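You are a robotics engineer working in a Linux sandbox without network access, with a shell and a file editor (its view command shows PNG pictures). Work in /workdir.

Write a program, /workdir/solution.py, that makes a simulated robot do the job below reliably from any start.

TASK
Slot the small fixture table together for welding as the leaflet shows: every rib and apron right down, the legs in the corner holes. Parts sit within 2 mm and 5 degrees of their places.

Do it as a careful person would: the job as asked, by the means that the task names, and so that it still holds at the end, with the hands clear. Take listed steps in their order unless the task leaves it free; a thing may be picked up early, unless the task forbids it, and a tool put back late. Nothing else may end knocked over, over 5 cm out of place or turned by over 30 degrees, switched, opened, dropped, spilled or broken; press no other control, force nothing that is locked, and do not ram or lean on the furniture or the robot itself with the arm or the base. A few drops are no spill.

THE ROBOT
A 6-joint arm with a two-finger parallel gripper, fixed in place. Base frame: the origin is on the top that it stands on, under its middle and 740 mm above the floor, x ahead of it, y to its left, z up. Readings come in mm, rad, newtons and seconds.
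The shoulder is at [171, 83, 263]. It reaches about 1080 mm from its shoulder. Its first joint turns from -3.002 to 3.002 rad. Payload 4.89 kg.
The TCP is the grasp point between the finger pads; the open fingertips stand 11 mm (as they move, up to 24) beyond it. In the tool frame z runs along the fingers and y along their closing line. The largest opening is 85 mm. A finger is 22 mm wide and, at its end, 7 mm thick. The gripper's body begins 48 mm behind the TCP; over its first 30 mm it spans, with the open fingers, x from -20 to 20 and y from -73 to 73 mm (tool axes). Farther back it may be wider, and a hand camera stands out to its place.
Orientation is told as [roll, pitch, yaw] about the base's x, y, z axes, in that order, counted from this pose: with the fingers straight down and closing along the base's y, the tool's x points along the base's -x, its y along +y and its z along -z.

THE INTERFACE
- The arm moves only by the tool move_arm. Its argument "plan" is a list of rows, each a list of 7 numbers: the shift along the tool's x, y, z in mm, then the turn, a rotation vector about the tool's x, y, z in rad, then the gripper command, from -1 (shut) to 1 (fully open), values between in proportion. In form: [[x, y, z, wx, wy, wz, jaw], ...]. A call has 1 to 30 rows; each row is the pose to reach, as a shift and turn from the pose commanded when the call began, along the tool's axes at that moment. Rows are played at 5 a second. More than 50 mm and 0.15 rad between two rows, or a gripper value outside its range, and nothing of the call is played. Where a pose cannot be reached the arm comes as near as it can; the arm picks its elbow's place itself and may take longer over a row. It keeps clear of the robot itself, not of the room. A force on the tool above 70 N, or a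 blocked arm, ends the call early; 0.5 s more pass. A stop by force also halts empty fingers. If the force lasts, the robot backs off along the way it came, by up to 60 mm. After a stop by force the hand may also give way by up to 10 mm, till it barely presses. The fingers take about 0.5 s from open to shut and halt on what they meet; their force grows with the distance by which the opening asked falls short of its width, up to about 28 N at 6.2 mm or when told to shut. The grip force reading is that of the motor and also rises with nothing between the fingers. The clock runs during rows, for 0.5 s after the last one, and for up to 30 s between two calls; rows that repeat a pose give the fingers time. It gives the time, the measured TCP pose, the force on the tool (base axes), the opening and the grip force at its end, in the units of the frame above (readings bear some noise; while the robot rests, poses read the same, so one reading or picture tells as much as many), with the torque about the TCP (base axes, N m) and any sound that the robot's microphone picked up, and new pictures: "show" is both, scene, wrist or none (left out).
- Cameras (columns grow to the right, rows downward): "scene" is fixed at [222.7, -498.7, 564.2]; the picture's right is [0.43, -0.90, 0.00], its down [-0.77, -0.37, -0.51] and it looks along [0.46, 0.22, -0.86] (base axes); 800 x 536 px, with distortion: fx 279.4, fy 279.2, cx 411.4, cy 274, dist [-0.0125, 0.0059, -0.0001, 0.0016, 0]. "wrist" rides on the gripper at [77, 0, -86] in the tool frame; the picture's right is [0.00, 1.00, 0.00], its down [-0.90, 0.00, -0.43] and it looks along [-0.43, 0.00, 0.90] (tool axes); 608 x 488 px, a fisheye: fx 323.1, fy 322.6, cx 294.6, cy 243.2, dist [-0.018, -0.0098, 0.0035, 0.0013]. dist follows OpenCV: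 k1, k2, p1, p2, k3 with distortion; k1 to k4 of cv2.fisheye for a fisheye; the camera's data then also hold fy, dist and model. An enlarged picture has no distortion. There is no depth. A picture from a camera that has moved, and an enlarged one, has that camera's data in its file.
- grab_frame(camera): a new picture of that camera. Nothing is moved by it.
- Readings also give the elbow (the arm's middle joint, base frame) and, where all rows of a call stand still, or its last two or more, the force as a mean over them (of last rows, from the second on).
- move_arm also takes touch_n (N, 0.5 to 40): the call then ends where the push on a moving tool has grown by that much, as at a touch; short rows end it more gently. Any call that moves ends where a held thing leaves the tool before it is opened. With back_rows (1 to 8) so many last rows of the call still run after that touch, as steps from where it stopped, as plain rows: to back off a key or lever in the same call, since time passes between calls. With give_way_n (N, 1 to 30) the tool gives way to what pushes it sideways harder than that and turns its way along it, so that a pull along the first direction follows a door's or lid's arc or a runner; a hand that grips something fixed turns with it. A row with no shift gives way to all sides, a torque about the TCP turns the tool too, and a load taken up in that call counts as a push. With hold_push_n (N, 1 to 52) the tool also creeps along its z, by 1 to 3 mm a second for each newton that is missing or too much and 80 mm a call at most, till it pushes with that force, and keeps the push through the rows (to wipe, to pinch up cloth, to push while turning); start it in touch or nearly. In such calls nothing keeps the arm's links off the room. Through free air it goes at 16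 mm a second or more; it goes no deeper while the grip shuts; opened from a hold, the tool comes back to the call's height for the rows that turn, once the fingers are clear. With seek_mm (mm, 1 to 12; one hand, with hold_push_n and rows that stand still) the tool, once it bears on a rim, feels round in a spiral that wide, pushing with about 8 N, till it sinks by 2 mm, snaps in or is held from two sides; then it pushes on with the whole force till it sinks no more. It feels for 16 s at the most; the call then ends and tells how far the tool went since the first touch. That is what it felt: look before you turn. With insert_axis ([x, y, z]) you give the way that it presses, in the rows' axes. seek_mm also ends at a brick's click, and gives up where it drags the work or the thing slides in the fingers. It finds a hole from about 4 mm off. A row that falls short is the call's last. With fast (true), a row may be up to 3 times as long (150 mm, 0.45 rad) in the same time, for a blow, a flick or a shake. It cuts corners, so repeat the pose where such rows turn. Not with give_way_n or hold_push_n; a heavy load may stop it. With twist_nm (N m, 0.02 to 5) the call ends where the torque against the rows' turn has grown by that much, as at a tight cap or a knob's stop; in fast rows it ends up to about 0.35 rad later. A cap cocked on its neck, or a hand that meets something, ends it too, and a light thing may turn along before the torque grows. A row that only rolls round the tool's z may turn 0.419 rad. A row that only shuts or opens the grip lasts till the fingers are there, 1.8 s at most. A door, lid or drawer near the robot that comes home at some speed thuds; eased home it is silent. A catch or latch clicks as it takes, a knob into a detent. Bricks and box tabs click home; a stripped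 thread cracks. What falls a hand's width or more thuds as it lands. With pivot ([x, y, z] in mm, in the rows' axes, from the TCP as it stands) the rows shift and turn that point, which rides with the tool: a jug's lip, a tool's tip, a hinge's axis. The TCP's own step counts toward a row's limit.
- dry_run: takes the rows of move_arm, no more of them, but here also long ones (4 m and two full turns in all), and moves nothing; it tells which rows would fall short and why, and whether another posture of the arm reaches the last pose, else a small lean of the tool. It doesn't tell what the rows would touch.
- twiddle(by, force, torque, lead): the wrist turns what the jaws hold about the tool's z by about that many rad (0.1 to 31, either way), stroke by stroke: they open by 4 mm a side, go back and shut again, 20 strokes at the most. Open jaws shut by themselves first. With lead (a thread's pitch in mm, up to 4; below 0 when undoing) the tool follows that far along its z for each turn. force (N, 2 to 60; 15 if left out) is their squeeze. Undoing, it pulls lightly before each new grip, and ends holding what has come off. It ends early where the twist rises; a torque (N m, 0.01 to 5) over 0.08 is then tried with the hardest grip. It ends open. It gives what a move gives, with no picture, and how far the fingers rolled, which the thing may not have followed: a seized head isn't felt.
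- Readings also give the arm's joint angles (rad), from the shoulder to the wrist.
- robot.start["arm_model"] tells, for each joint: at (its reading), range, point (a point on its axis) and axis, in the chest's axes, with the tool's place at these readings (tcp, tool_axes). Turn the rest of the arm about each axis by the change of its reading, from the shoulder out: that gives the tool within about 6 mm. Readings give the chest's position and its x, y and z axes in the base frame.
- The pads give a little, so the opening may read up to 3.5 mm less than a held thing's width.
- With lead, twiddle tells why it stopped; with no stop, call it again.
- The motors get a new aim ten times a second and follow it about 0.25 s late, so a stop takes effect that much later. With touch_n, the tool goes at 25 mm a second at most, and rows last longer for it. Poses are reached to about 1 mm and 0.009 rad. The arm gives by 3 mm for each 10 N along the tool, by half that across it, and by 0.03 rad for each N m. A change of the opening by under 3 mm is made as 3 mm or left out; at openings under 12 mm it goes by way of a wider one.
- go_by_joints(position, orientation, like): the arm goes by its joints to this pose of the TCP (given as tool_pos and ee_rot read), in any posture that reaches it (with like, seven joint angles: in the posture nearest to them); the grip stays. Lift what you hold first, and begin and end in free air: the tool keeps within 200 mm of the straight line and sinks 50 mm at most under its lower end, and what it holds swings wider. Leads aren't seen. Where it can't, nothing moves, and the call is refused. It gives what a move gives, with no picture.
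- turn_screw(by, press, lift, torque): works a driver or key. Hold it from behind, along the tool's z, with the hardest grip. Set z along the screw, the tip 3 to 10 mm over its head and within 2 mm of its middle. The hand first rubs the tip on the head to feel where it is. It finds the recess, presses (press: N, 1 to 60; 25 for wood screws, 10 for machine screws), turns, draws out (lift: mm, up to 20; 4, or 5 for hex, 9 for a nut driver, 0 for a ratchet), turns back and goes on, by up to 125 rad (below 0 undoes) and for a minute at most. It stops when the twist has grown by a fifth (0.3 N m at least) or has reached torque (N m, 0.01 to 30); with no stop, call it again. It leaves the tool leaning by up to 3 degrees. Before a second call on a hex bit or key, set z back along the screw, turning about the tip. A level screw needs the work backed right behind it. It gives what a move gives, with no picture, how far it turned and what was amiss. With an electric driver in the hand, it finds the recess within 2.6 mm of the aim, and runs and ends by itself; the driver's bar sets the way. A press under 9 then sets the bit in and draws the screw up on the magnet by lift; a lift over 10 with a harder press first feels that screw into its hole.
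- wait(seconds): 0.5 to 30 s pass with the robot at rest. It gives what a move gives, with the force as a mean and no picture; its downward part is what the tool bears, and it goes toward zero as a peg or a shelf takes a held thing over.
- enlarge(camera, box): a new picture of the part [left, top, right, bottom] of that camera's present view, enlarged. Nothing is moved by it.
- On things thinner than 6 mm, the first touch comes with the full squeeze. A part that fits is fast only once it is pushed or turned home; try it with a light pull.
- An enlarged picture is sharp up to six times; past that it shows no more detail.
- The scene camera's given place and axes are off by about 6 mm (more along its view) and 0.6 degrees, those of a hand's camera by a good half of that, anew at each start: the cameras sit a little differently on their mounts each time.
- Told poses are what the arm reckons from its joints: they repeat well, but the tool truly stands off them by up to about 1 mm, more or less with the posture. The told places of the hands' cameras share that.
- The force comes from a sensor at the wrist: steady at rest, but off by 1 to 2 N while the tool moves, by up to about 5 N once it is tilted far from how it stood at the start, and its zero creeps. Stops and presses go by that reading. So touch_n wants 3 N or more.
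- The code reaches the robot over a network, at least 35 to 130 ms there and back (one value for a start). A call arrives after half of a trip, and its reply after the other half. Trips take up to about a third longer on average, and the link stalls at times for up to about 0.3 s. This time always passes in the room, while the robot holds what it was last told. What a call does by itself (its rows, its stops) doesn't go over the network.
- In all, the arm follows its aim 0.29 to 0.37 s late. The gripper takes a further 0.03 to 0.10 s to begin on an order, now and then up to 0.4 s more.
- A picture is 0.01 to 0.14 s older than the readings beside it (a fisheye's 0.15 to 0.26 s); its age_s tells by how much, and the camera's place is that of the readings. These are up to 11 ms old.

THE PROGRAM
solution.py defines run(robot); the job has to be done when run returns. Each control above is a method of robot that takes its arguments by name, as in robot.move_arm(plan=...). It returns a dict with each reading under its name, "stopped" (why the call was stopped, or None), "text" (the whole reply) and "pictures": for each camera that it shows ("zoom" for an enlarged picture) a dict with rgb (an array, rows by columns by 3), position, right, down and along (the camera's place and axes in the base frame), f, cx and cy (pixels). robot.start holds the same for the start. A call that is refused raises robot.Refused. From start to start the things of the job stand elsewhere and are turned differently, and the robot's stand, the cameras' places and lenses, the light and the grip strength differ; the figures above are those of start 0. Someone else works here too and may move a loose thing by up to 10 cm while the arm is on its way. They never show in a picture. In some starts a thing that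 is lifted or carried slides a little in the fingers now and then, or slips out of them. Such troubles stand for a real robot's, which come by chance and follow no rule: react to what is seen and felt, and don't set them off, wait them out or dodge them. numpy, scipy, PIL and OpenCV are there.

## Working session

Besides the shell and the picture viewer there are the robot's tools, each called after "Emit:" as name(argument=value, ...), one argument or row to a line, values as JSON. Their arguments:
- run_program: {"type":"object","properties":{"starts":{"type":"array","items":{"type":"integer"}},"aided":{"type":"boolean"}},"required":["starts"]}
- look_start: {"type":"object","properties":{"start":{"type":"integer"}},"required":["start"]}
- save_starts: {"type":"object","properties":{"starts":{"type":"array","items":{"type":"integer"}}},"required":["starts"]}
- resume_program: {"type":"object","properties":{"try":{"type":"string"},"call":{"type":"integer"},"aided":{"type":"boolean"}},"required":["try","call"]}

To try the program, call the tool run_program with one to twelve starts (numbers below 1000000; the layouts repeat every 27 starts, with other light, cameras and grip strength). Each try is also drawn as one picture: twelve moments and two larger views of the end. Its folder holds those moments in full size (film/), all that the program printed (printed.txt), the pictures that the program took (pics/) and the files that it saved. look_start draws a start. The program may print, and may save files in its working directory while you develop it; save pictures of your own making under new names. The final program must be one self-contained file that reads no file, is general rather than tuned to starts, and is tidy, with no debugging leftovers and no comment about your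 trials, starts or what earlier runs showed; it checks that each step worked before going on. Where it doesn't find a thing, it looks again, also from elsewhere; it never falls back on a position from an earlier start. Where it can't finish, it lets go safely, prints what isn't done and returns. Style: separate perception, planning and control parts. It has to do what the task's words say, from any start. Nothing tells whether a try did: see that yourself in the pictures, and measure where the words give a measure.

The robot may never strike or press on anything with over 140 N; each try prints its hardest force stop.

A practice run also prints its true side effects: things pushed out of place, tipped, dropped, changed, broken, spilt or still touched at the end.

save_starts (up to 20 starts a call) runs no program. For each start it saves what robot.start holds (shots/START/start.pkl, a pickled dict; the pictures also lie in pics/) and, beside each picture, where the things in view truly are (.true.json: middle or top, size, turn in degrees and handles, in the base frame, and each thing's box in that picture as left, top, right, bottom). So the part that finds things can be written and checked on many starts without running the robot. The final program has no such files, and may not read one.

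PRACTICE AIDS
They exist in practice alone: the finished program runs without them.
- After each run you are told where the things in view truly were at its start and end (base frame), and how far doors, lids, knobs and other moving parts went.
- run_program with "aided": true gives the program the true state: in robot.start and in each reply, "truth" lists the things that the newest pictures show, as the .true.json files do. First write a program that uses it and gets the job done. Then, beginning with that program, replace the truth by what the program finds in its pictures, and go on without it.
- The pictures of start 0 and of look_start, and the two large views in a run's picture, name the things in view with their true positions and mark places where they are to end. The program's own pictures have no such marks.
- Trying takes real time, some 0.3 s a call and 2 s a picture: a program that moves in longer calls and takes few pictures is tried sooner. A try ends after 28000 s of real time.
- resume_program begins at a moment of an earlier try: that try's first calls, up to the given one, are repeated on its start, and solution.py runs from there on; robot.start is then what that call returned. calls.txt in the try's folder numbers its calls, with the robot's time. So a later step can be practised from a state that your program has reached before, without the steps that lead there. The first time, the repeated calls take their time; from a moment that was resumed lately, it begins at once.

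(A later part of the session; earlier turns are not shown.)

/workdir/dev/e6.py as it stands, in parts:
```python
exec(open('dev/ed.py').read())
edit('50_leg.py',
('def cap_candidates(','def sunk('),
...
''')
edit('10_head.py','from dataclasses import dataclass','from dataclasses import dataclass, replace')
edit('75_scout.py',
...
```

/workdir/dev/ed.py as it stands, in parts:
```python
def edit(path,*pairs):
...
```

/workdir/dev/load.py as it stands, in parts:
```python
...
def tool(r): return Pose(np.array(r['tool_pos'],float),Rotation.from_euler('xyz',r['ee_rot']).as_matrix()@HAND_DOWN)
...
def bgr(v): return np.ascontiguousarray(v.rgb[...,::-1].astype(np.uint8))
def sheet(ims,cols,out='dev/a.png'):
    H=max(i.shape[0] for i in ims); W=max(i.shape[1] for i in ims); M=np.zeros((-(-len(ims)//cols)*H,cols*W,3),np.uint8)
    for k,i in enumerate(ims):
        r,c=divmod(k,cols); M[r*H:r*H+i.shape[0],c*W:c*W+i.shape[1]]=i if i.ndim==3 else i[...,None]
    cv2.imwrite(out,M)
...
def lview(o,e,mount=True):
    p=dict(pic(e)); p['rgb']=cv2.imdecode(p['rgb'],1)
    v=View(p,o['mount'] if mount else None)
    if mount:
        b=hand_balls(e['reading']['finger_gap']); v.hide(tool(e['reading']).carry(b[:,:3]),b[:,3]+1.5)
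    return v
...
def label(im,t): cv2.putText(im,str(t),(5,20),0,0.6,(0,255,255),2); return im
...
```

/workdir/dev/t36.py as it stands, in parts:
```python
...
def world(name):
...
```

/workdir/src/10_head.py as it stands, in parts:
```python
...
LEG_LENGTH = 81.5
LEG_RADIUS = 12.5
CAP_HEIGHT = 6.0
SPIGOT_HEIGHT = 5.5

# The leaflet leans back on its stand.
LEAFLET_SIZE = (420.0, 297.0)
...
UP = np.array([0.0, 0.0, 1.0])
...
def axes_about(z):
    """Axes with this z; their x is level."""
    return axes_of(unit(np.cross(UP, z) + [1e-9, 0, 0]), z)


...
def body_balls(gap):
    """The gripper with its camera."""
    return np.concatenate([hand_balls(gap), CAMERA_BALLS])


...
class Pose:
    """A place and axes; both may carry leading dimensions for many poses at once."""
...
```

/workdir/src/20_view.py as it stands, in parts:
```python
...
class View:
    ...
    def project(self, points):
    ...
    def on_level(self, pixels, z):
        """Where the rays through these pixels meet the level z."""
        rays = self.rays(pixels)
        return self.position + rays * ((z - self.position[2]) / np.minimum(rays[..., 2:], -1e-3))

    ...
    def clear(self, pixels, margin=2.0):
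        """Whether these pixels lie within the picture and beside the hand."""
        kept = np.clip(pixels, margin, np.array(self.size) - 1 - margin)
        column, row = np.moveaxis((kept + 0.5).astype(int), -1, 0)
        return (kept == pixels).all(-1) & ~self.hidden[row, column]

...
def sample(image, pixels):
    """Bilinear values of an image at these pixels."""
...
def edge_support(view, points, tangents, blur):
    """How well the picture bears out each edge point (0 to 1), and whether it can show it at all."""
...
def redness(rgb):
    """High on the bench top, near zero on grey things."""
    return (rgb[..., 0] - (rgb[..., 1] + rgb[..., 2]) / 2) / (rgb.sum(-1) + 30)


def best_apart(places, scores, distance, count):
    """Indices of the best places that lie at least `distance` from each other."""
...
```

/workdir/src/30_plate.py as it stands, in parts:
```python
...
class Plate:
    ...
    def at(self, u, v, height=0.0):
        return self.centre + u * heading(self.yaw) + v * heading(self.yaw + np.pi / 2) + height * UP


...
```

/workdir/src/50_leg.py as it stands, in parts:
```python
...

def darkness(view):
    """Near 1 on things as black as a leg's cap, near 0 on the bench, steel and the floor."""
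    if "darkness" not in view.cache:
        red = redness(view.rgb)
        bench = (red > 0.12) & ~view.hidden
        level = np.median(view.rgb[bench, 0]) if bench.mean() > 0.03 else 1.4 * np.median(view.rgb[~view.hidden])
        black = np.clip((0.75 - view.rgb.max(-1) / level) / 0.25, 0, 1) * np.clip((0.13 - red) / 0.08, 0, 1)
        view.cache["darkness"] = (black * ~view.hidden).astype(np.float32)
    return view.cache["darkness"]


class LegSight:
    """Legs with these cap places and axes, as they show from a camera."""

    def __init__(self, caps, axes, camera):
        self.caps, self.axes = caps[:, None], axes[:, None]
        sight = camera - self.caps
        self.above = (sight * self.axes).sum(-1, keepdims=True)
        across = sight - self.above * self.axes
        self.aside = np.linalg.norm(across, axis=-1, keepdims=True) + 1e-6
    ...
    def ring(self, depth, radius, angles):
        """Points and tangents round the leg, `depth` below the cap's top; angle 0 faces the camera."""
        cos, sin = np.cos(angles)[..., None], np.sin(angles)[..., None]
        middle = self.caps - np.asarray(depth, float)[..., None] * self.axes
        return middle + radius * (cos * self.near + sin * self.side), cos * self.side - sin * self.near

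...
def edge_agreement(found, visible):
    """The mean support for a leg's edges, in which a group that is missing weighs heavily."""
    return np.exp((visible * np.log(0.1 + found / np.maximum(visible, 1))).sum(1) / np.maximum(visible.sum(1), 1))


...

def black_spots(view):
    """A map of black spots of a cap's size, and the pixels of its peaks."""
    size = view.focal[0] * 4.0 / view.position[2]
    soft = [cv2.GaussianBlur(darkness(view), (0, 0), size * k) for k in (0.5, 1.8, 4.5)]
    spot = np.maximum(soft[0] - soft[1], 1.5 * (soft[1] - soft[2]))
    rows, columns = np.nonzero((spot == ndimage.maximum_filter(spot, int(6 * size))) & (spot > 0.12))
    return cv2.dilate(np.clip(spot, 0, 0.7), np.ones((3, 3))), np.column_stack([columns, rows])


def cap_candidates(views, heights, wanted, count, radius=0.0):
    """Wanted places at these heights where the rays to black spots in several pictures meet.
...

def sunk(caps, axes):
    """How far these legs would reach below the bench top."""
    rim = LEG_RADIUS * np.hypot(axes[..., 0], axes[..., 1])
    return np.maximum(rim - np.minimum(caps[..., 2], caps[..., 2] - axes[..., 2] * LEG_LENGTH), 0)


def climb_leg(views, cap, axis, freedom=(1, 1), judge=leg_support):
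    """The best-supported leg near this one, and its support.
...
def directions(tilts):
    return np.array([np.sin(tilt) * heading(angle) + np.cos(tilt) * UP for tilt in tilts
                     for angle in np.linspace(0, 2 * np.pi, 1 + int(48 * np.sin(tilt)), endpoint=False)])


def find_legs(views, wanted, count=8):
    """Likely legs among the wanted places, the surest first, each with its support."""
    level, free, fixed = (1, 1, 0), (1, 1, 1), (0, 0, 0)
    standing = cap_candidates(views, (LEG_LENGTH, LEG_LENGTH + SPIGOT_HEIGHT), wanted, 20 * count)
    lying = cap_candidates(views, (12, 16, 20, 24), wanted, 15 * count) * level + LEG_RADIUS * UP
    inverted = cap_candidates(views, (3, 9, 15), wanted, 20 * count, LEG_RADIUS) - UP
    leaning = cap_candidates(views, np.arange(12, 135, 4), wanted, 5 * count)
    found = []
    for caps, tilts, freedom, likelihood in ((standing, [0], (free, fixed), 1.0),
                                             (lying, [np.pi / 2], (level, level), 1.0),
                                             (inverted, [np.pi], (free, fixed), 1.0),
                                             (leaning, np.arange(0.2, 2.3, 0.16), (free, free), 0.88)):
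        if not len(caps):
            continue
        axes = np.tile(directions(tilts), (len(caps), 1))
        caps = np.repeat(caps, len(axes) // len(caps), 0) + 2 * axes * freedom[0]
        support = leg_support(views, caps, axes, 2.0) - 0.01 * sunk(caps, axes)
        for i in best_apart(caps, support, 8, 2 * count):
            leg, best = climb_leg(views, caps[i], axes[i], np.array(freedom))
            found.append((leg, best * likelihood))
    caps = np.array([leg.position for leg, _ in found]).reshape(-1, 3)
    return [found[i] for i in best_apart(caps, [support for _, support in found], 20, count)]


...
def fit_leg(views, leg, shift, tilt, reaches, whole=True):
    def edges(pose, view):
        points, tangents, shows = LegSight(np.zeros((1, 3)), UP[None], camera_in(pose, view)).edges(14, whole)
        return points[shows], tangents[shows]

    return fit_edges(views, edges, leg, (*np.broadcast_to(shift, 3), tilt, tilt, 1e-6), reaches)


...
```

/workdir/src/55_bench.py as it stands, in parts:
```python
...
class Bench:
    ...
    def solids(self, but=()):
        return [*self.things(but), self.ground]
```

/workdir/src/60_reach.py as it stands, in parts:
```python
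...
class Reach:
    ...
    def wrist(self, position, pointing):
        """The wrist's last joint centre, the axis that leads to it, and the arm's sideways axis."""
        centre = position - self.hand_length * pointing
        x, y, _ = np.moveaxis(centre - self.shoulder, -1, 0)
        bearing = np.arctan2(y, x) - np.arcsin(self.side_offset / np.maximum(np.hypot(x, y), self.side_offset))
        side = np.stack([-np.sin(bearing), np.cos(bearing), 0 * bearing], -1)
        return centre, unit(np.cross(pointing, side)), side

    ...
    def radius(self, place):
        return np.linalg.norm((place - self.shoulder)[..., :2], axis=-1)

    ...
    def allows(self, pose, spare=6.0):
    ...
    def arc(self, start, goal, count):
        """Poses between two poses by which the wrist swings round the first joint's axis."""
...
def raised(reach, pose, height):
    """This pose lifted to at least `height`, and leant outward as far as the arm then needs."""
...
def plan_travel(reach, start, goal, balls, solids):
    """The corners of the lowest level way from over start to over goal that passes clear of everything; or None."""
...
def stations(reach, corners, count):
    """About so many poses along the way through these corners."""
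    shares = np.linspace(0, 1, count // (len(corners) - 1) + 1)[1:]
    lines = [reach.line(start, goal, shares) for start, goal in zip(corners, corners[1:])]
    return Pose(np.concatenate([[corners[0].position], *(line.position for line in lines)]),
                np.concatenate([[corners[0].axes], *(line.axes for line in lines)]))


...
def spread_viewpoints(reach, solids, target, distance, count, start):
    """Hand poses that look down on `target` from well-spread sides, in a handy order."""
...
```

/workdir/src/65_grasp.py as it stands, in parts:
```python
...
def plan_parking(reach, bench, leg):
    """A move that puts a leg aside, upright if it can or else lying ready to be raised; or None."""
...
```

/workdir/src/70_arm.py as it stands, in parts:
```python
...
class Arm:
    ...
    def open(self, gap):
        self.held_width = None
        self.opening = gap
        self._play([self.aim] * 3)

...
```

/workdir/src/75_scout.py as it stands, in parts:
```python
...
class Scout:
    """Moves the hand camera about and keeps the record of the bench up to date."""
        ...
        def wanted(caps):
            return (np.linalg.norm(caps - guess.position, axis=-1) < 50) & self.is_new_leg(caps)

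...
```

```bash
cd /workdir; cat src/65_grasp.py
```

```text
# ======================================================================================
# Planning: grasps
# ======================================================================================

PART_GAP = 17.0  # opening that passes between the parts in a rack
LEG_GAP = 38.0
APPROACH = 45.0
OVERHANG = 14.5  # of a flat part over the bench's edge
GRASP_MARGIN = 1.5
SHOVE_RUN_UP = 8.0


@dataclass(eq=False)
class Grip:
    """A way to hold a thing: the hand's pose in the thing's frame, the opening before, and its drawbacks."""
    hand: Pose
    gap: float
    width: float
    cost: float = 0.0
    seats: bool = False  # a part held so can go straight into its place
    approach: float = APPROACH


class Errand(enum.Enum):
    SEAT = "into its place on the plate"
    EDGE = "over the bench's edge, to be taken anew"
    SHOVE = "a little aside, to make room for the fingers"


@dataclass(eq=False)
class Move:
    """A grip on a part, and the pose that the part is to get by it."""
    grip: Grip
    target: Pose
    errand: Errand


def flipped(pose):
    """The same place for a part, end for end."""
    return pose.nudged([0, 0, 0, 0, 0, np.pi])


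def face_grips(kind):
    """Grips on a part's faces, from its top edge or its bottom edge."""
    best_lean = 0.17 if kind.lengthwise else -0.08  # lets the camera gauge the held part
    sides = combinations((0, np.pi), (0, np.pi))
    for depth, along, lean, gap in combinations((30, 22, 15, 11.5, 8), (0, -6, 6, -25, 25, -50, 50),
                                                (0.17, 0.06, -0.08, -0.25, 0.35), (PART_GAP, 11)):
        axes = hand_axes(0, lean)
        hand = Pose(np.array([along, 0, -depth]) - fingertip(THICKNESS) * axes[:, 2], axes)
        cost = (30 - depth) / 40 + abs(along) / 50 + abs(lean - best_lean) + (PART_GAP - gap) / 20
        for roll, yaw in sides:
            side = Pose(-BODY_HEIGHT * UP * (roll > 0), turn([roll, 0, 0]) @ turn(UP * yaw))
            seats = roll == 0 and abs(along) <= (25 if kind.lengthwise else 6)
            yield Grip(side @ hand, gap, THICKNESS, cost + 2 * (roll > 0), seats, depth + 15)


def pinch_grips(kind):
    """Grips across a flat part's width; the shut fingertips end level with its far face."""
    offsets = np.array([0, 12, 25, 40, 55, *(kind.length / 2 - np.array([30, 20, 10, 3]))])
    for along, lean, skew, gap in combinations(np.unique([offsets, -offsets]), (0, -0.25, 0.25, -0.5, 0.5),
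                                               (0, -0.25, 0.25), (58, 51)):
        on_tab = any(abs(along - tab) < 19 for tab in kind.tabs)
        width = BODY_HEIGHT + TAB_HEIGHT * on_tab
        axes = turn([skew, 0, 0]) @ hand_axes(0, lean)
        sink = THICKNESS / 2 - PAD_WIDTH / 2 * abs(np.sin(lean)) + width / 2 * abs(np.sin(skew))
        hand = Pose(np.array([along, 0, -sink]) - fingertip(width) * axes[:, 2], axes)
        cost = abs(along) / 50 + abs(lean) + 2 * abs(skew) + (58 - gap) / 25
        for roll, yaw in combinations((-np.pi / 2, np.pi / 2), (0, np.pi)):
            side = Pose(-width / 2 * UP, turn([roll, 0, 0]) @ turn(UP * yaw))
            if gap > width + 7:
                yield Grip(side @ hand, gap, width, cost)


def push_grips(part, end):
    """Poses of the shut hand just off one end of a part."""
    tip = part.pose.carry([[end * (part.kind.length / 2 + SHOVE_RUN_UP + 9), 0, -BODY_HEIGHT / 2]])[0]
    along = np.arctan2(*part.pose.axes[1::-1, 0])
    for quarters, lean in combinations((1, -1, 0, 2), (0, -0.3, 0.3)):
        axes = hand_axes(along + quarters * np.pi / 2, lean)
        hand = Pose(tip + PAD_WIDTH / 2 * abs(lean) * UP - fingertip(0) * axes[:, 2], axes)
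        yield Grip(part.pose.inverse() @ hand, 0.0, 0.0, abs(lean) + 0.2 * (quarters % 2 == 0))


def hand_fits(reach, hand, gap, solids, lift=0.0, approach=APPROACH):
    """Whether the open hand can come along its fingers to this pose, and then rise by `lift`."""
    way = hand.backed(np.array([0, 0.25, 0.6, 1]) * approach)
    return (reach.allows(way).all() and reach.allows(hand.shifted(lift * UP), 2)
            and clearance(way, body_balls(gap), solids, reach).min() > GRASP_MARGIN)


def fitting_grips(reach, part, grips, solids, whim=lambda: 0.0):
    """Those of these grips, the best first, with which the hand gets to the part and shuts on nothing else.

    `whim` gives what to add to each grip's cost, to vary the choice.
    """
    def cost(grip):
        hand = part.pose @ grip.hand
        return (grip.cost + 2 * (not grip.seats) + 0.4 * tilt_of(-hand.axes[:, 2]) + 0.04 * abs(reach.roll(hand) + 0.5)
                + whim())

    for grip in sorted((grip for grip in grips if (part.pose @ grip.hand).axes[2, 2] < 0.1), key=cost):
        hand = part.pose @ grip.hand
        if (hand_fits(reach, hand, grip.gap, [*solids, part_solid(part)], 60, grip.approach)
                and clearance(hand.backed(2), body_balls(grip.width), solids) > 0):
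            yield grip


def overhanging(place, outward):
    """The poses of a flat part over the bench's edge: top edge outward first, each with either face up."""
    for z, beyond in ((outward, OVERHANG), (-outward, OVERHANG - BODY_HEIGHT)):
        for x in (np.cross(UP, outward), np.cross(outward, UP)):
            yield Pose(place + beyond * outward + THICKNESS / 2 * UP, axes_of(x, z))


def plan_part_move(reach, part, seat, edge, solids, whim):
    """The best way to bring a part to its `seat` or else to the bench's `edge`, either of which may be None."""
    grips = [grip for grip in face_grips(part.kind) if edge or grip.seats] + [*(pinch_grips(part.kind) if edge else ())]
    for grip in fitting_grips(reach, part, grips, solids, whim):
        seats = (seat, flipped(seat)) if seat and grip.seats else ()
        for target in sorted(seats, key=lambda pose: abs(reach.roll(pose @ grip.hand) + 0.5)):
            if hand_fits(reach, target @ grip.hand, PART_GAP, solids, 70):
                return Move(grip, target, Errand.SEAT)
        for target in overhanging(*edge) if edge else ():
            hand = (target @ grip.hand).shifted(2 * UP * (grip.width > THICKNESS))
            if hand_fits(reach, hand, grip.gap, solids, 60, grip.approach):
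                return Move(grip, target, Errand.EDGE)
    return None


def plan_shove(reach, part, solids, whim):
    """A push on one end that slides a part out from beside whatever keeps the fingers off it; or None."""
    along, points = unit(part.pose.axes[:, 0] * [1, 1, 0]), part.pose.carry(part_points(part.kind))
    moves = []
    for end, length in combinations((-1, 1), (20, 35, 55, 80, 110)):
        way = np.outer(np.linspace(0, -end * length, 12), along)
        room = np.array([solid.distance(points + way[:, None] + UP).min(1) for solid in solids])
        if (room.min(1) < np.minimum(room[:, 0], 2) - 1.5).any():
            continue
        for grip in fitting_grips(reach, part, push_grips(part, end), solids):
            hands = (part.pose @ grip.hand).backed(np.full(len(way), 2)).shifted(way)
            if reach.allows(hands).all() and clearance(hands, body_balls(grip.gap), solids, reach).min() > 0.5:
                shoved = Part(part.kind, part.pose.shifted(way[-1]))
                middles = (grip for grip in pinch_grips(part.kind) if grip.cost < 2.2)
                easiest = next(fitting_grips(reach, shoved, middles, solids), None)
                cost = (easiest.cost if easiest else 4) + length / 100 + 3 * whim()
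                moves.append((cost, Move(grip, shoved.pose, Errand.SHOVE)))
                break
    return min(moves, key=lambda move: move[0])[1] if moves else None


def plan_righting(reach, part, solids):
    """A wide grip by which the fingers set a part upright that leans in its slots, or None."""
    grips = (replace(grip, gap=28) for grip in face_grips(part.kind) if grip.gap == PART_GAP)
    return next(fitting_grips(reach, part, grips, solids), None)


def between_pads(held):
    """The pose in the hand that the flat pads leave a part in."""
    x = unit(held.axes[:, 0] * [1, 0, 1])
    return Pose(held.position * [1, 0, 1], axes_of(x, np.cross(x, [0, np.sign(held.axes[1, 1]), 0])))


def leg_in_the_way(legs, part, move):
    """A loose leg that the hand or the part would come too near in this move, or None."""
    balls = np.concatenate([body_balls(move.grip.gap), part_balls(part.kind, move.grip.hand.inverse())])
    ways = [(pose @ move.grip.hand).shifted(np.outer(np.arange(0, 100, 15), UP)) for pose in (part.pose, move.target)]
    for leg in legs:
        if min(clearance(way, balls, [leg_solid(leg)]).min() for way in ways) < 7:
            return leg
    return None


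def plan_press(reach, pose, point, solids):
    """The hand's pose with its shut fingertips on this point of a part's top edge, or None."""
    along = np.arctan2(*pose.axes[1::-1, 0])
    hands = [Pose(point + fingertip(0) * UP, hand_axes(along + yaw)) for yaw in np.array([1, -1, 0.5, -0.5, 1.5, -1.5]) * np.pi / 2]
    return next((hand for hand in hands if hand_fits(reach, hand.shifted(4 * UP), 0.0, solids)), None)


def choose_edge(reach, bench, part):
    """A free place on the bench's front edge where a level hand can take this part, and the way outward; or None."""
    places, outward = bench.ground.front_edge()
    patch = combinations(np.arange(-70, 1, 10), np.arange(-130, 131, 10), [4]) @ bench.ground.frame.axes.T
    grips = [grip for grip in face_grips(part.kind) if grip.approach < OVERHANG + 15][:4]
    for place in sorted(places, key=lambda place: np.linalg.norm(place - bench.plate.centre)):
        free = (min(solid.distance(place + patch).min() for solid in bench.things([part])) > 15
                and bench.ground.distance(place + patch).min() > 3.9
                and bench.ground.holds(place + patch + 15 * outward).all())
        poses = list(overhanging(place + 6 * outward, outward))[:2]
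        if free and all(any(hand_fits(reach, pose @ grip.hand, grip.gap, bench.solids([part]), 150, grip.approach)
                            for grip in grips if grip.seats) for pose in poses):
            return place, outward
    return None


def leg_grips(level):
    """Grips on a leg, for a move in which it is tilted by at most the angle `level`."""
    depths = np.arange(3.0, LEG_LENGTH - SPIGOT_HEIGHT)
    tip = fingertip(2 * LEG_RADIUS)
    for slant in np.radians(np.arange(-135, 136, 15)):
        axes = hand_axes(0, slant)
        for depth, overlap in combinations((10, 16, 24, 32, 40, 48), (-3, 0, 3, 8, 13)):
            hand = Pose(-depth * UP - (tip - overlap) * axes[:, 2], axes)
            x, _, z = hand.inverse().carry(np.outer(depths, -UP)).T
            touching = depths[(np.abs(x) < PAD_WIDTH / 2) & (z < tip) & (z > tip - 36)]
            if len(touching) >= 8:
                weakness = (12 + np.sin(level) * abs(touching.mean() - 39)) / len(touching)
                if weakness < 2.6:
                    yield Grip(hand, LEG_GAP, 2 * LEG_RADIUS, weakness)


def best_spin(reach, leg, hand, gap, solids):
    """The leg's pose, spun about its axis, that best suits this hand on it, and its cost; or None."""
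    spins = np.outer(np.radians(np.arange(0, 360, 7.5)), UP)
    legs = leg @ Pose(np.zeros_like(spins), turn(spins))
    hands = legs @ hand
    usable = (hands.axes[:, 2, 2] < -0.45) & reach.allows(hands) & reach.allows(hands.backed(APPROACH))
    usable &= reach.allows(hands.shifted(60 * UP), 2)
    if usable.any():
        usable[usable] = clearance(hands[usable], body_balls(2 * LEG_RADIUS)[::2], solids) > 1
    if not usable.any():
        return None
    legs, hands = legs[usable], hands[usable]
    room = np.min([clearance(hands.backed(back), body_balls(gap), solids, reach)
                   for back in (0, APPROACH / 2, APPROACH)], 0)
    cost = (tilt_of(-hands.axes[..., 2]) + 2 * np.abs(hands.axes[:, 2, 1]) + 0.06 * np.abs(reach.roll(hands))
            + 2 / np.clip(room, 3, 30) + 0.3 * ~reach.allows(hands.shifted(100 * UP), 25))
    cost[room < 2.5] = np.inf
    return (legs[np.argmin(cost)], cost.min()) if np.isfinite(cost.min()) else None


def plan_leg_move(reach, leg, target, solids, skew=0.0):
    """The best grip to take a leg and set it down at `target`, and both poses as spun for it; or None.

    With `skew`, the fingers shut askew on a lying leg and so turn it about its middle first.
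    """
    middle = leg.backed(LEG_LENGTH / 2)
    turned = Pose(middle.position, turn(UP * skew) @ middle.axes).backed(-LEG_LENGTH / 2)
    gap = LEG_GAP + 28 * abs(skew)
    tilts = tilt_of(np.array([leg.axes[:, 2], target.axes[:, 2]]))

    def least_cost(grip):
        return grip.cost + np.abs(tilt_of(-grip.hand.axes[:, 2]) - tilts).sum()

    best, lowest = None, np.inf
    for grip in sorted(leg_grips(min(tilts.max(), np.pi / 2)), key=least_cost):
        if least_cost(grip) + 0.3 >= lowest:
            break
        if clearance(turned @ grip.hand, body_balls(gap), [leg_solid(leg)]) < 2:
            continue
        pick = best_spin(reach, turned, grip.hand, gap, solids)
        place = pick and best_spin(reach, target, grip.hand, LEG_GAP - 5, solids)
        if place and grip.cost + pick[1] + place[1] < lowest:
            best, lowest = (Grip(grip.hand, gap, grip.width), pick[0], place[0]), grip.cost + pick[1] + place[1]
    return best


def parking_places(reach, bench, leg):
    """Free places for a leg, well away from the plate and the racks, the handiest first."""
    places = bench.ground.open_places(62)
    room = np.min([solid.distance(places + 20 * UP) for solid in bench.things(but=[leg])], 0)
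    cost = (np.abs(np.linalg.norm((places - reach.shoulder)[:, :2], axis=1) - 560) - 2 * np.minimum(room, 130)
            + 0.3 * np.linalg.norm(places - leg.position, axis=1))
    return places[best_apart(places, (cost.max(initial=0) + 1 - cost) * (room > 65), 100, 4)]


def plan_parking(reach, bench, leg):
    """A move that puts a leg aside, upright if it can or else lying ready to be raised; or None."""
    solids = bench.solids(but=[leg])
    places = parking_places(reach, bench, leg)
    for place in places[:2]:
        if plan := plan_leg_move(reach, leg, Pose(place + LEG_LENGTH * UP, np.eye(3)), solids):
            return plan
    for skew in (0, -0.3, 0.3, -0.6, 0.6) if tilt_of(leg.axes[:, 2]) > 1.2 else (0,):
        for place, angle in itertools.product(places[:2], (0, 0.8, -0.8, 1.6, -1.6)):
            axis = heading(reach.bearing(place) + angle)
            target = Pose(place + LEG_RADIUS * UP + LEG_LENGTH / 2 * axis, axes_about(axis))
            if plan := plan_leg_move(reach, leg, target, solids, skew):
                return plan
    return None
```

```bash
cd /workdir; cat > dev/t44.py <<'E'
__name__='x'; exec(open('dev/t36.py').read())
o,R,B=world('018_start106'); B.legs=[]; B.parts=[]
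E=[e for e in o['log'][282:400] if e['call'] in('enlarge','grab_frame')]
ims=[]
for e in E:
    L=[t for t in e['truth'] if t['name']=='table leg' and t.get('tilt',0)>100]
    if L:
        v=lview(o,e); p=v.project(np.array([310,-683,10.]))
        print(e['n'],e['tag'][-50:],L[0]['centre'],L[0]['tilt'],p.round(),v.position.round())
        if v.clear(p) and len(ims)<8:
            im=bgr(v); x,y=p.astype(int); im=cv2.copyMakeBorder(im,100,100,100,100,0)[y:y+200,x:x+200]; ims.append(label(cv2.resize(im,(300,300)),e['n']))
sheet(ims,4)
E
python dev/t44.py
```

```text
287 glance_at_legs/look_from [310.0, -683.0, 41.0] 180 [191. 379.] [ 498. -818.  397.]
289 search_legs/look_round/look_from [310.0, -683.0, 41.0] 180 [413. 434.] [ 518. -539.  281.]
291 search_legs/look_round/look_from [310.0, -683.0, 41.0] 180 [179. 423.] [ 346. -437.  281.]
293 search_legs/look_round/look_from [310.0, -683.0, 41.0] 180 [152. 180.] [ 243. -610.  281.]
295 rch_legs/add_legs/inspect_leg/look_round/look_from [310.0, -683.0, 41.0] 180 [-218.  -46.] [ 228. -492.  361.]
297 rch_legs/add_legs/inspect_leg/look_round/look_from [310.0, -683.0, 41.0] 180 [153. 508.] [ 310. -354.  361.]
299 rch_legs/add_legs/inspect_leg/look_round/look_from [310.0, -683.0, 41.0] 180 [131. 501.] [ 323. -367.  350.]
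301 rch_legs/add_legs/inspect_leg/look_round/look_from [310.0, -683.0, 41.0] 180 [-194.  -66.] [ 240. -505.  350.]
303 rch_legs/add_legs/inspect_leg/look_round/look_from [310.0, -683.0, 41.0] 180 [-435.  116.] [ 171. -455.  289.]
305 rch_legs/add_legs/inspect_leg/look_round/look_from [310.0, -683.0, 41.0] 180 [230. 676.] [ 253. -318.  290.]
307 rch_legs/add_legs/inspect_leg/look_round/look_from [310.0, -683.0, 41.0] 180 [-113.  653.] [ 317. -320.  257.]
309 rch_legs/add_legs/inspect_leg/look_round/look_from [310.0, -683.0, 41.0] 180 [746. 639.] [ 471. -364.  257.]
311 rch_legs/add_legs/inspect_leg/look_round/look_from [310.0, -683.0, 41.0] 180 [670. 561.] [ 479. -376.  304.]
313 rch_legs/add_legs/inspect_leg/look_round/look_from [310.0, -683.0, 41.0] 180 [-77. 556.] [ 326. -334.  304.]
315 rch_legs/add_legs/inspect_leg/look_round/look_from [310.0, -683.0, 41.0] 180 [-171.  614.] [ 347. -345.  251.]
317 rch_legs/add_legs/inspect_leg/look_round/look_from [310.0, -683.0, 41.0] 180 [-481. -598.] [ 304. -499.  250.]
319 rch_legs/add_legs/inspect_leg/look_round/look_from [310.0, -683.0, 41.0] 180 [-785. -422.] [ 248. -471.  221.]
321 rch_legs/add_legs/inspect_leg/look_round/look_from [310.0, -683.0, 41.0] 180 [-94. 753.] [ 292. -317.  222.]
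323 search_legs/search_work/look_round/look_from [310.0, -683.0, 41.0] 180 [472. 417.] [ 455. -430.  317.]
325 search_legs/search_work/look_round/look_from [310.0, -683.0, 41.0] 180 [181. 450.] [ 261. -376.  317.]
327 search_legs/search_work/look_round/look_from [310.0, -683.0, 41.0] 180 [ 66. 145.] [ 208. -569.  317.]
330 search_legs/survey/overview/look_at/look_from [310.0, -683.0, 41.0] 180 [207. 400.] [ 401. -902.  383.]
332 search_legs/survey/overview/look_at/look_from [310.0, -683.0, 41.0] 180 [316. 387.] [ 482. -753.  383.]
334 search_legs/survey/overview/look_at/look_from [310.0, -683.0, 41.0] 180 [397. 251.] [ 383. -582.  383.]
336 search_legs/survey/overview/look_at/look_from [310.0, -683.0, 41.0] 180 [518. 298.] [ 463. -392.  384.]
338 search_legs/survey/overview/look_at/look_from [310.0, -683.0, 41.0] 180 [426. 499.] [ 374. -198.  383.]
348 rch_legs/add_legs/inspect_leg/look_round/look_from [310.0, -683.0, 41.0] 180 [283. 647.] [ 446. -462.  221.]
354 rch_legs/add_legs/inspect_leg/look_round/look_from [310.0, -683.0, 41.0] 180 [451. 549.] [ 407. -351.  348.]
356 search_legs/survey/overview/look_at/look_from [310.0, -683.0, 41.0] 180 [547. 462.] [465. -20. 384.]
358 search_legs/survey/overview/look_at/look_from [310.0, -683.0, 41.0] 180 [530. 338.] [ 254. -300.  383.]
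360 search_legs/survey/overview/look_at/look_from [310.0, -683.0, 41.0] 180 [455. 363.] [ 534. -522.  384.]
362 search_legs/survey/overview/look_at/look_from [310.0, -683.0, 41.0] 180 [230. 234.] [ 251. -732.  383.]
364 search_legs/survey/overview/look_at/look_from [310.0, -683.0, 41.0] 180 [229. 470.] [ 487. -901.  381.]
366 search_legs/survey/overview/look_at/look_from [310.0, -683.0, 41.0] 180 [115. 407.] [ 262. -993.  381.]
368 rch_legs/add_legs/inspect_leg/look_round/look_from [310.0, -683.0, 41.0] 180 [487. -78.] [ 356. -656.  255.]
370 rch_legs/add_legs/inspect_leg/look_round/look_from [310.0, -683.0, 41.0] 180 [576. 387.] [ 357. -497.  256.]
376 rch_legs/add_legs/inspect_leg/look_round/look_from [310.0, -683.0, 41.0] 180 [253. -32.] [ 318. -717.  310.]
378 rch_legs/add_legs/inspect_leg/look_round/look_from [310.0, -683.0, 41.0] 180 [519. 159.] [ 320. -556.  311.]
380 rch_legs/add_legs/inspect_leg/look_round/look_from [310.0, -683.0, 41.0] 180 [458. 475.] [ 376. -416.  326.]
399 check_work/press_home/gauge/look_at/look_from [310.0, -683.0, 41.0] 180 [275. 495.] [ 333. -345.  252.]
```

View /workdir/dev/a.png

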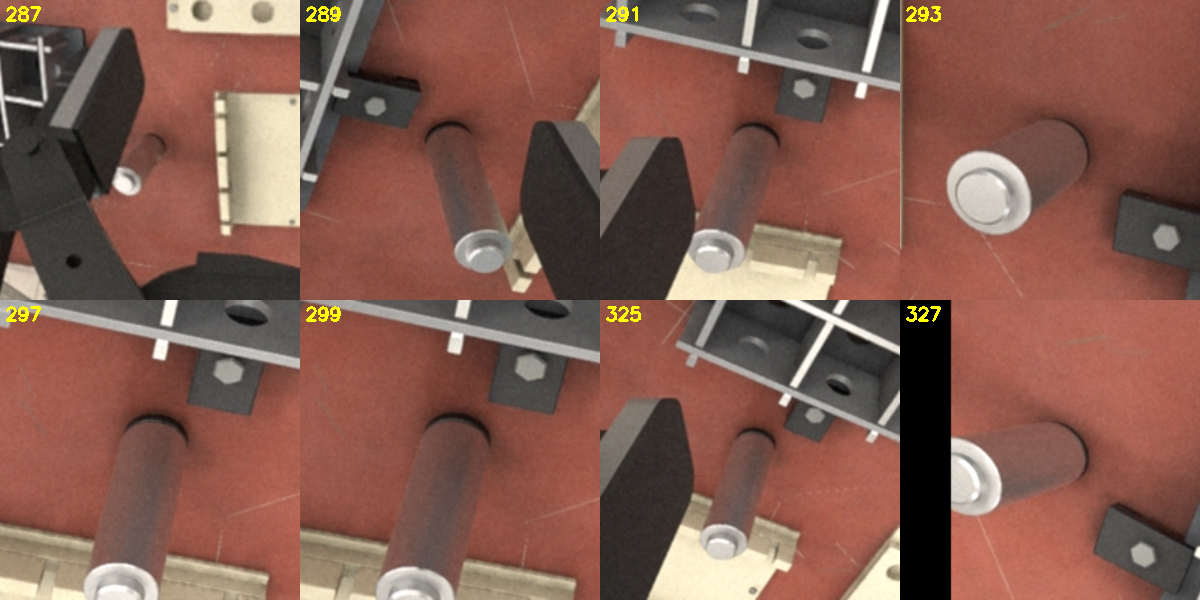

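```bash
cd /workdir; cat dev/ed.py; cat > dev/e7.py <<'E'
exec(open('dev/ed.py').read())
edit('10_head.py', "SPIGOT_HEIGHT = 5.5\n", "SPIGOT_HEIGHT = 5.5\nSPIGOT_RADIUS = 8.0\n")
edit('50_leg.py',
('def darkness(view):', 'class LegSight:'),
'''def greyness(view):
    """Near 1 on things without colour, near 0 on the bench."""
    return (np.clip((0.13 - redness(view.rgb)) / 0.08, 0, 1) * ~view.hidden).astype(np.float32)


def darkness(view):
    """Near 1 on things as black as a leg's cap, near 0 on the bench, steel and the floor."""
    if "darkness" not in view.cache:
        bench = (redness(view.rgb) > 0.12) & ~view.hidden
        level = np.median(view.rgb[bench, 0]) if bench.mean() > 0.03 else 1.4 * np.median(view.rgb[~view.hidden])
        view.cache["darkness"] = np.clip((0.75 - view.rgb.max(-1) / level) / 0.25, 0, 1) * greyness(view)
    return view.cache["darkness"]


''',
('def black_spots(view):', 'def sunk('),
'''def support_upside_down(views, caps, axes, blur):
    """The same for legs that stand on their caps, from the rims of the foot and of the spigot."""
    angles = np.linspace(0, 2 * np.pi, 12, endpoint=False)
    rims = ((LEG_LENGTH - SPIGOT_HEIGHT, LEG_RADIUS), (LEG_LENGTH, SPIGOT_RADIUS))
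    tally = np.sum([[edge_support(view, *LegSight(caps, axes, view.position).ring(*rim, angles), blur) for rim in rims]
                    for view in views], (0, 4), float)
    return edge_agreement(tally[:, 0].T, tally[:, 1].T) * np.minimum(tally[:, 1].min(0) / (1.7 * len(angles)), 1)


def spots(view, shade):
    """A map of the spots of this shade that have a leg's width, and the pixels of its peaks."""
    size = view.focal[0] * 4.0 / view.position[2]
    soft = [cv2.GaussianBlur(shade(view), (0, 0), size * k) for k in (0.5, 1.8, 4.5)]
    spot = np.maximum(soft[0] - soft[1], 1.5 * (soft[1] - soft[2]))
    rows, columns = np.nonzero((spot == ndimage.maximum_filter(spot, int(6 * size))) & (spot > 0.12))
    return cv2.dilate(np.clip(spot, 0, 0.7), np.ones((3, 3))), np.column_stack([columns, rows])


def spot_places(views, shade, heights, wanted, count):
    """Wanted places at these heights where the rays to spots of this shade in several pictures meet."""
    maps, peaks = zip(*(spots(view, shade) for view in views))
    places = np.concatenate([view.on_level(pixels, z) for view, pixels in zip(views, peaks) for z in heights])
    places = places[wanted(places)]
    if not len(places):
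        return places
    pixels = [view.project(places) for view in views]
    seen = np.array([view.clear(p) for view, p in zip(views, pixels)])
    values = np.array([sample(image, p) for image, p in zip(maps, pixels)])
    scores = (np.sqrt(values) * seen).sum(0) / np.maximum(seen.sum(0), 2)
    return places[best_apart(places, scores, 8, count)]


''',
('    standing = cap_candidates(', '    caps = np.array([leg.position for leg, _ in found])'),
'''    standing = spot_places(views, darkness, (LEG_LENGTH, LEG_LENGTH + SPIGOT_HEIGHT), wanted, 20 * count)
    lying = spot_places(views, darkness, (12, 16, 20, 24), wanted, 15 * count) * level + LEG_RADIUS * UP
    leaning = spot_places(views, darkness, np.arange(12, 135, 4), wanted, 5 * count)
    inverted = spot_places(views, greyness, (73, 79), lambda feet: wanted(feet * level), 20 * count) * level
    found = []
    for caps, tilts, freedom, judge, likelihood in (
            (standing, [0], (free, fixed), leg_support, 1.0),
            (lying, [np.pi / 2], (level, level), leg_support, 1.0),
            (leaning, np.arange(0.2, 2.3, 0.16), (free, free), leg_support, 0.88),
            (inverted, [np.pi], (level, fixed), support_upside_down, 0.88)):
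        if not len(caps):
            continue
        axes = np.tile(directions(tilts), (len(caps), 1))
        caps = np.repeat(caps, len(axes) // len(caps), 0) + 2 * axes * freedom[0]
        support = judge(views, caps, axes, 2.0) - 0.01 * sunk(caps, axes)
        for i in best_apart(caps, support, 8, 2 * count):
            leg, best = climb_leg(views, caps[i], axes[i], np.array(freedom), judge)
            found.append((leg, best * likelihood))
''')
E
python dev/e7.py; cat > dev/t44.py <<'E'
__name__='x'; exec(open('dev/t36.py').read())
o,R,B=world('018_start106'); B.legs=[]; B.parts=[]
sc=Scout.__new__(Scout); sc.bench=B
for ns in ((289,291,293),(323,325,327),(330,332,334,336,338),(356,358,360,362,364,366),(378,380)):
    t=time.time(); V=[at(o,n) for n in ns]; F=find_legs(V,sc.is_new_leg); print(ns,[(l.position.round(),l.axes[2,2].round(1),round(s,2)) for l,s in F][:7],time.time()-t)
    for l,s in F:
        if l.axes[2,2]<-.9 and abs(l.position[0]-310)<6: f=fit_leg(V,l,2,0.05,(5,3,2)); print('  fit',f[0].position,f[0].axes[:,2],f[1])
t=time.time(); F=find_legs(B.views,sc.is_new_leg); print([(l.position.round(),l.axes[2,2].round(1),round(s,2)) for l,s in F],time.time()-t)
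L=Pose(np.array([310,-683,0.]),axes_about(-UP)); t=time.time(); p=plan_parking(R,B,L); print(p and (p[0].hand.position,p[2].position,p[2].axes[:,2]),time.time()-t)
E
python dev/t44.py
```

```text
def edit(path,*pairs):
    s=open('/workdir/src/'+path).read()
    for a,b in zip(pairs[::2],pairs[1::2]):
        if isinstance(a,tuple):
            i=s.index(a[0]); j=s.index(a[1],i+1) if a[1] else len(s); s=s[:i]+b+s[j:]
        else:
            assert s.count(a)==1,(s.count(a),a); s=s.replace(a,b)
    open('/workdir/src/'+path,'w').write(s)
(289, 291, 293) [(array([ 311., -682.,    0.]), np.float64(-1.0), np.float64(0.59)), (array([ 334., -484.,  131.]), np.float64(-0.7), np.float64(0.43)), (array([ 355., -394.,   12.]), np.float64(0.0), np.float64(0.42)), (array([ 257., -468.,   12.]), np.float64(0.0), np.float64(0.42)), (array([ 377., -468.,  132.]), np.float64(-0.3), np.float64(0.42)), (array([ 310., -431.,   76.]), np.float64(-0.1), np.float64(0.4)), (array([ 399., -412.,   38.]), np.float64(-0.3), np.float64(0.39))] 2.9547266960144043
  fit [ 310.8806 -682.8301   -0.1393] [-0.0032 -0.0075 -1.    ] 0.8502415458937198
(323, 325, 327) [(array([ 311., -682.,    0.]), np.float64(-1.0), np.float64(0.55)), (array([ 246., -465.,   12.]), np.float64(0.0), np.float64(0.39)), (array([ 245., -410.,   12.]), np.float64(0.0), np.float64(0.39)), (array([ 246., -584.,   12.]), np.float64(0.0), np.float64(0.39)), (array([ 260., -586.,   39.]), np.float64(0.1), np.float64(0.38)), (array([ 245., -534.,   12.]), np.float64(0.0), np.float64(0.38)), (array([ 378., -426.,   64.]), np.float64(0.4), np.float64(0.36))] 2.602644443511963
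  fit [ 310.8741 -682.5202    0.5744] [ 0.0029 -0.009  -1.    ] 0.9272727272727272
(330, 332, 334, 336, 338) [(array([ 492., -821.,   82.]), np.float64(1.0), np.float64(0.7)), (array([ 499., -730.,   82.]), np.float64(1.0), np.float64(0.66)), (array([ 492., -905.,   83.]), np.float64(1.0), np.float64(0.66)), (array([ 312., -681.,    0.]), np.float64(-1.0), np.float64(0.59)), (array([ 374., -363.,  122.]), np.float64(-0.1), np.float64(0.51)), (array([ 493., -907.,    0.]), np.float64(-1.0), np.float64(0.47)), (array([ 500., -732.,    0.]), np.float64(-1.0), np.float64(0.47))] 4.363499879837036
  fit [ 312.327  -682.7102   -0.9079] [ 0.0093 -0.0067 -0.9999] 0.7857142857142857
(356, 358, 360, 362, 364, 366) [(array([ 492., -821.,   82.]), np.float64(1.0), np.float64(0.71)), (array([ 499., -732.,   82.]), np.float64(1.0), np.float64(0.71)), (array([ 493., -906.,   83.]), np.float64(1.0), np.float64(0.66)), (array([ 312., -681.,    0.]), np.float64(-1.0), np.float64(0.58)), (array([ 266., -636.,   94.]), np.float64(-0.5), np.float64(0.56)), (array([ 314., -540.,  130.]), np.float64(0.4), np.float64(0.54)), (array([ 500., -732.,    0.]), np.float64(-1.0), np.float64(0.51))] 4.985159397125244
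  fit [ 310.8519 -683.1132   -0.2117] [-0.0074 -0.0069 -0.9999] 0.8142857142857143
(378, 380) [(array([ 311., -683.,    0.]), np.float64(-1.0), np.float64(0.68)), (array([ 265., -585.,   39.]), np.float64(-0.5), np.float64(0.37)), (array([ 262., -570.,   12.]), np.float64(0.0), np.float64(0.36)), (array([ 256., -607.,   12.]), np.float64(0.0), np.float64(0.35)), (array([ 273., -585.,   64.]), np.float64(0.5), np.float64(0.34)), (array([ 330., -620.,   46.]), np.float64(-0.4), np.float64(0.33)), (array([ 289., -589.,   12.]), np.float64(0.0), np.float64(0.3))] 1.6463398933410645
  fit [ 311.0499 -682.8387    0.581 ] [-0.0003 -0.0061 -1.    ] 0.8214285714285714
[(array([ 441., -784.,   88.]), np.float64(1.0), np.float64(0.78)), (array([ 492., -821.,   82.]), np.float64(1.0), np.float64(0.69)), (array([ 500., -730.,   83.]), np.float64(1.0), np.float64(0.67)), (array([ 493., -905.,   82.]), np.float64(1.0), np.float64(0.66)), (array([ 332., -618.,   12.]), np.float64(0.0), np.float64(0.49)), (array([ 389., -247.,   12.]), np.float64(0.0), np.float64(0.49)), (array([ 493., -907.,    0.]), np.float64(-1.0), np.float64(0.49)), (array([ 492., -823.,    0.]), np.float64(-1.0), np.float64(0.47))] 4.833081007003784
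(array([-18.3099,  -0.    , -42.5712]), array([ 516.9443, -306.5983,   12.5   ]), array([ 0.8304, -0.5572,  0.    ])) 2.0513553619384766
```

```bash
cd /workdir; cat > dev/e8.py <<'E'
exec(open('dev/ed.py').read())
edit('50_leg.py',
("    tally = np.sum([[edge_support(view, *LegSight", "def spots("),
'''    found, visible, dark = 0, 0, []
    for view in views:
        rings = [LegSight(caps, axes, view.position).ring(*rim, angles) for rim in rims]
        support, seen = np.sum([edge_support(view, *ring, blur) for ring in rings], -1).transpose(1, 2, 0)
        found, visible = found + support, visible + seen
        dark.append(sample(darkness(view), view.project(rings[1][0])).mean(1))
    return edge_agreement(found, visible) * np.minimum(visible.min(1) / (1.7 * len(angles)), 1) * (1 - np.max(dark, 0))


''')
E
python dev/e8.py; python dev/t44.py | sed 's/np.float64//g; s/array//g' | cut -c1-330
```

```text
(289, 291, 293) [(([ 311., -682.,    0.]), (-1.0), (0.59)), (([ 334., -484.,  131.]), (-0.7), (0.43)), (([ 355., -394.,   12.]), (0.0), (0.42)), (([ 257., -468.,   12.]), (0.0), (0.42)), (([ 377., -468.,  132.]), (-0.3), (0.42)), (([ 310., -431.,   76.]), (-0.1), (0.4)), (([ 399., -412.,   38.]), (-0.3), (0.39))] 3.3992457389831
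  fit [ 310.8806 -682.8301   -0.1393] [-0.0032 -0.0075 -1.    ] 0.8502415458937198
(323, 325, 327) [(([ 311., -682.,    0.]), (-1.0), (0.55)), (([ 246., -465.,   12.]), (0.0), (0.39)), (([ 245., -410.,   12.]), (0.0), (0.39)), (([ 246., -584.,   12.]), (0.0), (0.39)), (([ 260., -586.,   39.]), (0.1), (0.38)), (([ 245., -534.,   12.]), (0.0), (0.38)), (([ 378., -426.,   64.]), (0.4), (0.36))] 3.1010940074920654
  fit [ 310.8741 -682.5202    0.5744] [ 0.0029 -0.009  -1.    ] 0.9272727272727272
(330, 332, 334, 336, 338) [(([ 492., -821.,   82.]), (1.0), (0.7)), (([ 499., -730.,   82.]), (1.0), (0.66)), (([ 492., -905.,   83.]), (1.0), (0.66)), (([ 311., -683.,    0.]), (-1.0), (0.58)), (([ 374., -363.,  122.]), (-0.1), (0.51)), (([ 289., -493.,   12.]), (0.0), (0.45)), (([ 341., -458.,   89.]), (1.0), (0.43))] 5.286995
  fit [ 312.3122 -682.8073   -0.8654] [ 0.009  -0.0079 -0.9999] 0.7928571428571428
(356, 358, 360, 362, 364, 366) [(([ 492., -821.,   82.]), (1.0), (0.71)), (([ 499., -732.,   82.]), (1.0), (0.71)), (([ 493., -906.,   83.]), (1.0), (0.66)), (([ 312., -681.,    0.]), (-1.0), (0.58)), (([ 266., -636.,   94.]), (-0.5), (0.56)), (([ 314., -540.,  130.]), (0.4), (0.54)), (([ 269., -537.,   12.]), (0.0), (0.47))] 6.
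  fit [ 310.8519 -683.1132   -0.2117] [-0.0074 -0.0069 -0.9999] 0.8142857142857143
(378, 380) [(([ 311., -683.,    0.]), (-1.0), (0.68)), (([ 265., -585.,   39.]), (-0.5), (0.37)), (([ 262., -570.,   12.]), (0.0), (0.36)), (([ 256., -607.,   12.]), (0.0), (0.35)), (([ 273., -585.,   64.]), (0.5), (0.34)), (([ 330., -620.,   46.]), (-0.4), (0.33)), (([ 289., -589.,   12.]), (0.0), (0.3))] 2.0125010013580322
  fit [ 311.0499 -682.8387    0.581 ] [-0.0003 -0.0061 -1.    ] 0.8214285714285714
[(([ 441., -784.,   88.]), (1.0), (0.78)), (([ 492., -821.,   82.]), (1.0), (0.69)), (([ 500., -730.,   83.]), (1.0), (0.67)), (([ 493., -905.,   82.]), (1.0), (0.66)), (([ 332., -618.,   12.]), (0.0), (0.49)), (([ 389., -247.,   12.]), (0.0), (0.49)), (([ 380., -399.,   12.]), (0.0), (0.42)), (([ 346., -317.,  111.]), (-0.6), (
(([-18.3099,  -0.    , -42.5712]), ([ 516.9443, -306.5983,   12.5   ]), ([ 0.8304, -0.5572,  0.    ])) 2.7134780883789062
```

```bash
cd /workdir; grep -n "no way" runs/018_start10[67]/trace.txt | head -20; cat > dev/t45.py <<'E'
__name__='x'; exec(open('dev/t36.py').read())
for nm in ('018_start106','018_start107'):
    o,R,B=world(nm)
    for line in open(f'runs/{nm}/trace.txt'):
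        if 'no way' in line:
            n=int(line.split()[0]); e=o['log'][n-1]; r=e['reading']; P=tool(r)
            print(nm,n,e['tag'][-40:],P.position.round(),P.axes[:,2].round(2),np.round(r['joint angles'],2),R.allows(P,1),[bool(R.allows(raised(R,P,h),1)) for h in (200,250,300,350,390)])
E
python dev/t45.py
```

```text
runs/018_start106/trace.txt:303: 990  2546 SETBACK there is no way for the arm to go [284.3  53.4 182.1]
runs/018_start106/trace.txt:326:1065  2733 SETBACK there is no way for the arm to go [280.8  62.2 176.3]
runs/018_start107/trace.txt:72: 330   933 SETBACK there is no way for the arm to go [ 190.2 -206.6  172.3]
018_start106 990 dd_legs/inspect_leg/look_round/look_from [284.  53. 182.] [-0.39  0.68 -0.62] [-0.74 -0.07  0.    2.43  1.48  1.33  0.2 ] True [True, True, True, True, True]
018_start106 1065 dd_legs/inspect_leg/look_round/look_from [281.  62. 176.] [-0.39  0.68 -0.62] [-0.73 -0.08  0.    2.45  1.5   1.32  0.2 ] True [True, True, True, True, True]
018_start107 330 search_part/look_round/look_from [ 190. -207.  172.] [ 0.2   0.75 -0.62] [-1.71  0.1   0.    2.28  1.49  1.47  0.08] True [True, True, True, True, True]
```

```bash
cd /workdir; cat > dev/t45.py <<'E'
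__name__='x'; exec(open('dev/t36.py').read())
o,R,B=world('018_start106'); S=B.solids(); rng=np.random.default_rng(0)
H=[]
for k in range(40):
    p=np.array([rng.uniform(120,520),rng.uniform(-1000,150),20]); H+=spread_viewpoints(R,S,p,rng.choice([240,300]),3,tool(o['log'][989]['reading']))
print(len(H)); bad=0; balls=body_balls(85); t=time.time()
for k in range(300):
    a,b=(H[i] for i in rng.integers(len(H),size=2))
    if plan_travel(R,a,b,balls,S[:1]) is None:
        bad+=1
        if bad<8:
            f,l=raised(R,a,300),raised(R,b,300); w=stations(R,[f,*R.arc(f,l,7),l],32); c,link,side=R.wrist(w.position,w.axes[...,2])
            print(a.position.round(),a.axes[:,2].round(2),b.position.round(),b.axes[:,2].round(2),R.allows(w,1).sum(),R.radius(c).min().round(),R.radius(w.position).min().round(),np.abs((w.axes[...,2]*side).sum(-1)).max().round(2),np.arctan2(-side[...,0],side[...,1]).min().round(2))
print(bad,time.time()-t)
E
python dev/t45.py
```

```text
114
0 0.4309349060058594
```

```bash
cd /workdir; sed -i 's/range(300)/range(3000)/; s/range(40)/range(120)/; s/rng.uniform(120,520),rng.uniform(-1000,150),20/rng.uniform(50,560),rng.uniform(-1100,300),rng.uniform(10,100)/' dev/t45.py; python dev/t45.py; sed -n '68,74p' runs/018_start107/trace.txt; sed -n '299,304p' runs/018_start106/trace.txt
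```

```text
351
[280. -98. 186.] [ 0.    0.78 -0.62] [ 123. -218.  212.] [-0.24  0.42 -0.88] 17 341.0 217.0 0.26 -1.61
[ 226. -155.  144.] [-0.78  0.   -0.62] [-16. 217. 150.] [ 0.24 -0.42 -0.88] 26 343.0 220.0 0.54 -0.77
2 5.147337198257446
 307   862 find_stray_part (P[ 412.3 -856.7    4.8], 0.59) [3.0s]
 313   876 find_stray_part (P[ 369.7 -861.1    4.1], 0.51) [2.9s]
 319   896 find_stray_part (P[ 253.8 -224.4   48. ], 0.55) [4.4s]
 326   919 find_stray_part (P[ 254.9 -334.8    4.1], 0.47) [5.1s]
 330   933 SETBACK there is no way for the arm to go [ 190.2 -206.6  172.3]
 337   950 surest_leg P[ 349.  -693.7   81.8] -> P[ 350.8 -694.4   81.1] [0. 0. 1.] [1.4s]
 343   967 find_stray_part (P[ 255.5 -548.6   42. ], 0.58) [4.9s]
 972  2501 surest_among_ribs 1 None None [0.0s]
 984  2525 find_legs ((P[ 313.7 -540.2  128.7], 0.54), (P[264.8 134.1  65.2], 0.49), (P[ 248.3 -593.5   50.3], 0.43), (P[ 264.6 -511.3   12.5], 0.42), (P[ 372.8 -612.3   12.5], 0.42), (P[ 274.4 -485.1   38.5], 0.40), (P[335.7  70.  112.5], 0.40), (P[ 400.9 -615.9   29.8], 0.40))
 988  2540 surest_leg P[ 313.7 -540.2  128.7] -> None None [0.8s]
 988  2540 surest_among_ribs 1 None None [0.0s]
 990  2546 SETBACK there is no way for the arm to go [284.3  53.4 182.1]
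 998  2566 find_legs ((P[  388.6 -1150.7    12.5], 0.45), (P[  395.2 -1107.8    37.7], 0.40), (P[  452.8 -1138.5    21.4], 0.38), (P[  482.6 -1150.9    12.5], 0.37), (P[  465.8 -1114.     34.5], 0.36), (P[  400.  -1084.1    53.4], 0.35), (P[  436.2 -1152.1    12.5], 0.30), (P[  389.3 -1132.     32.3], 0.27))
```

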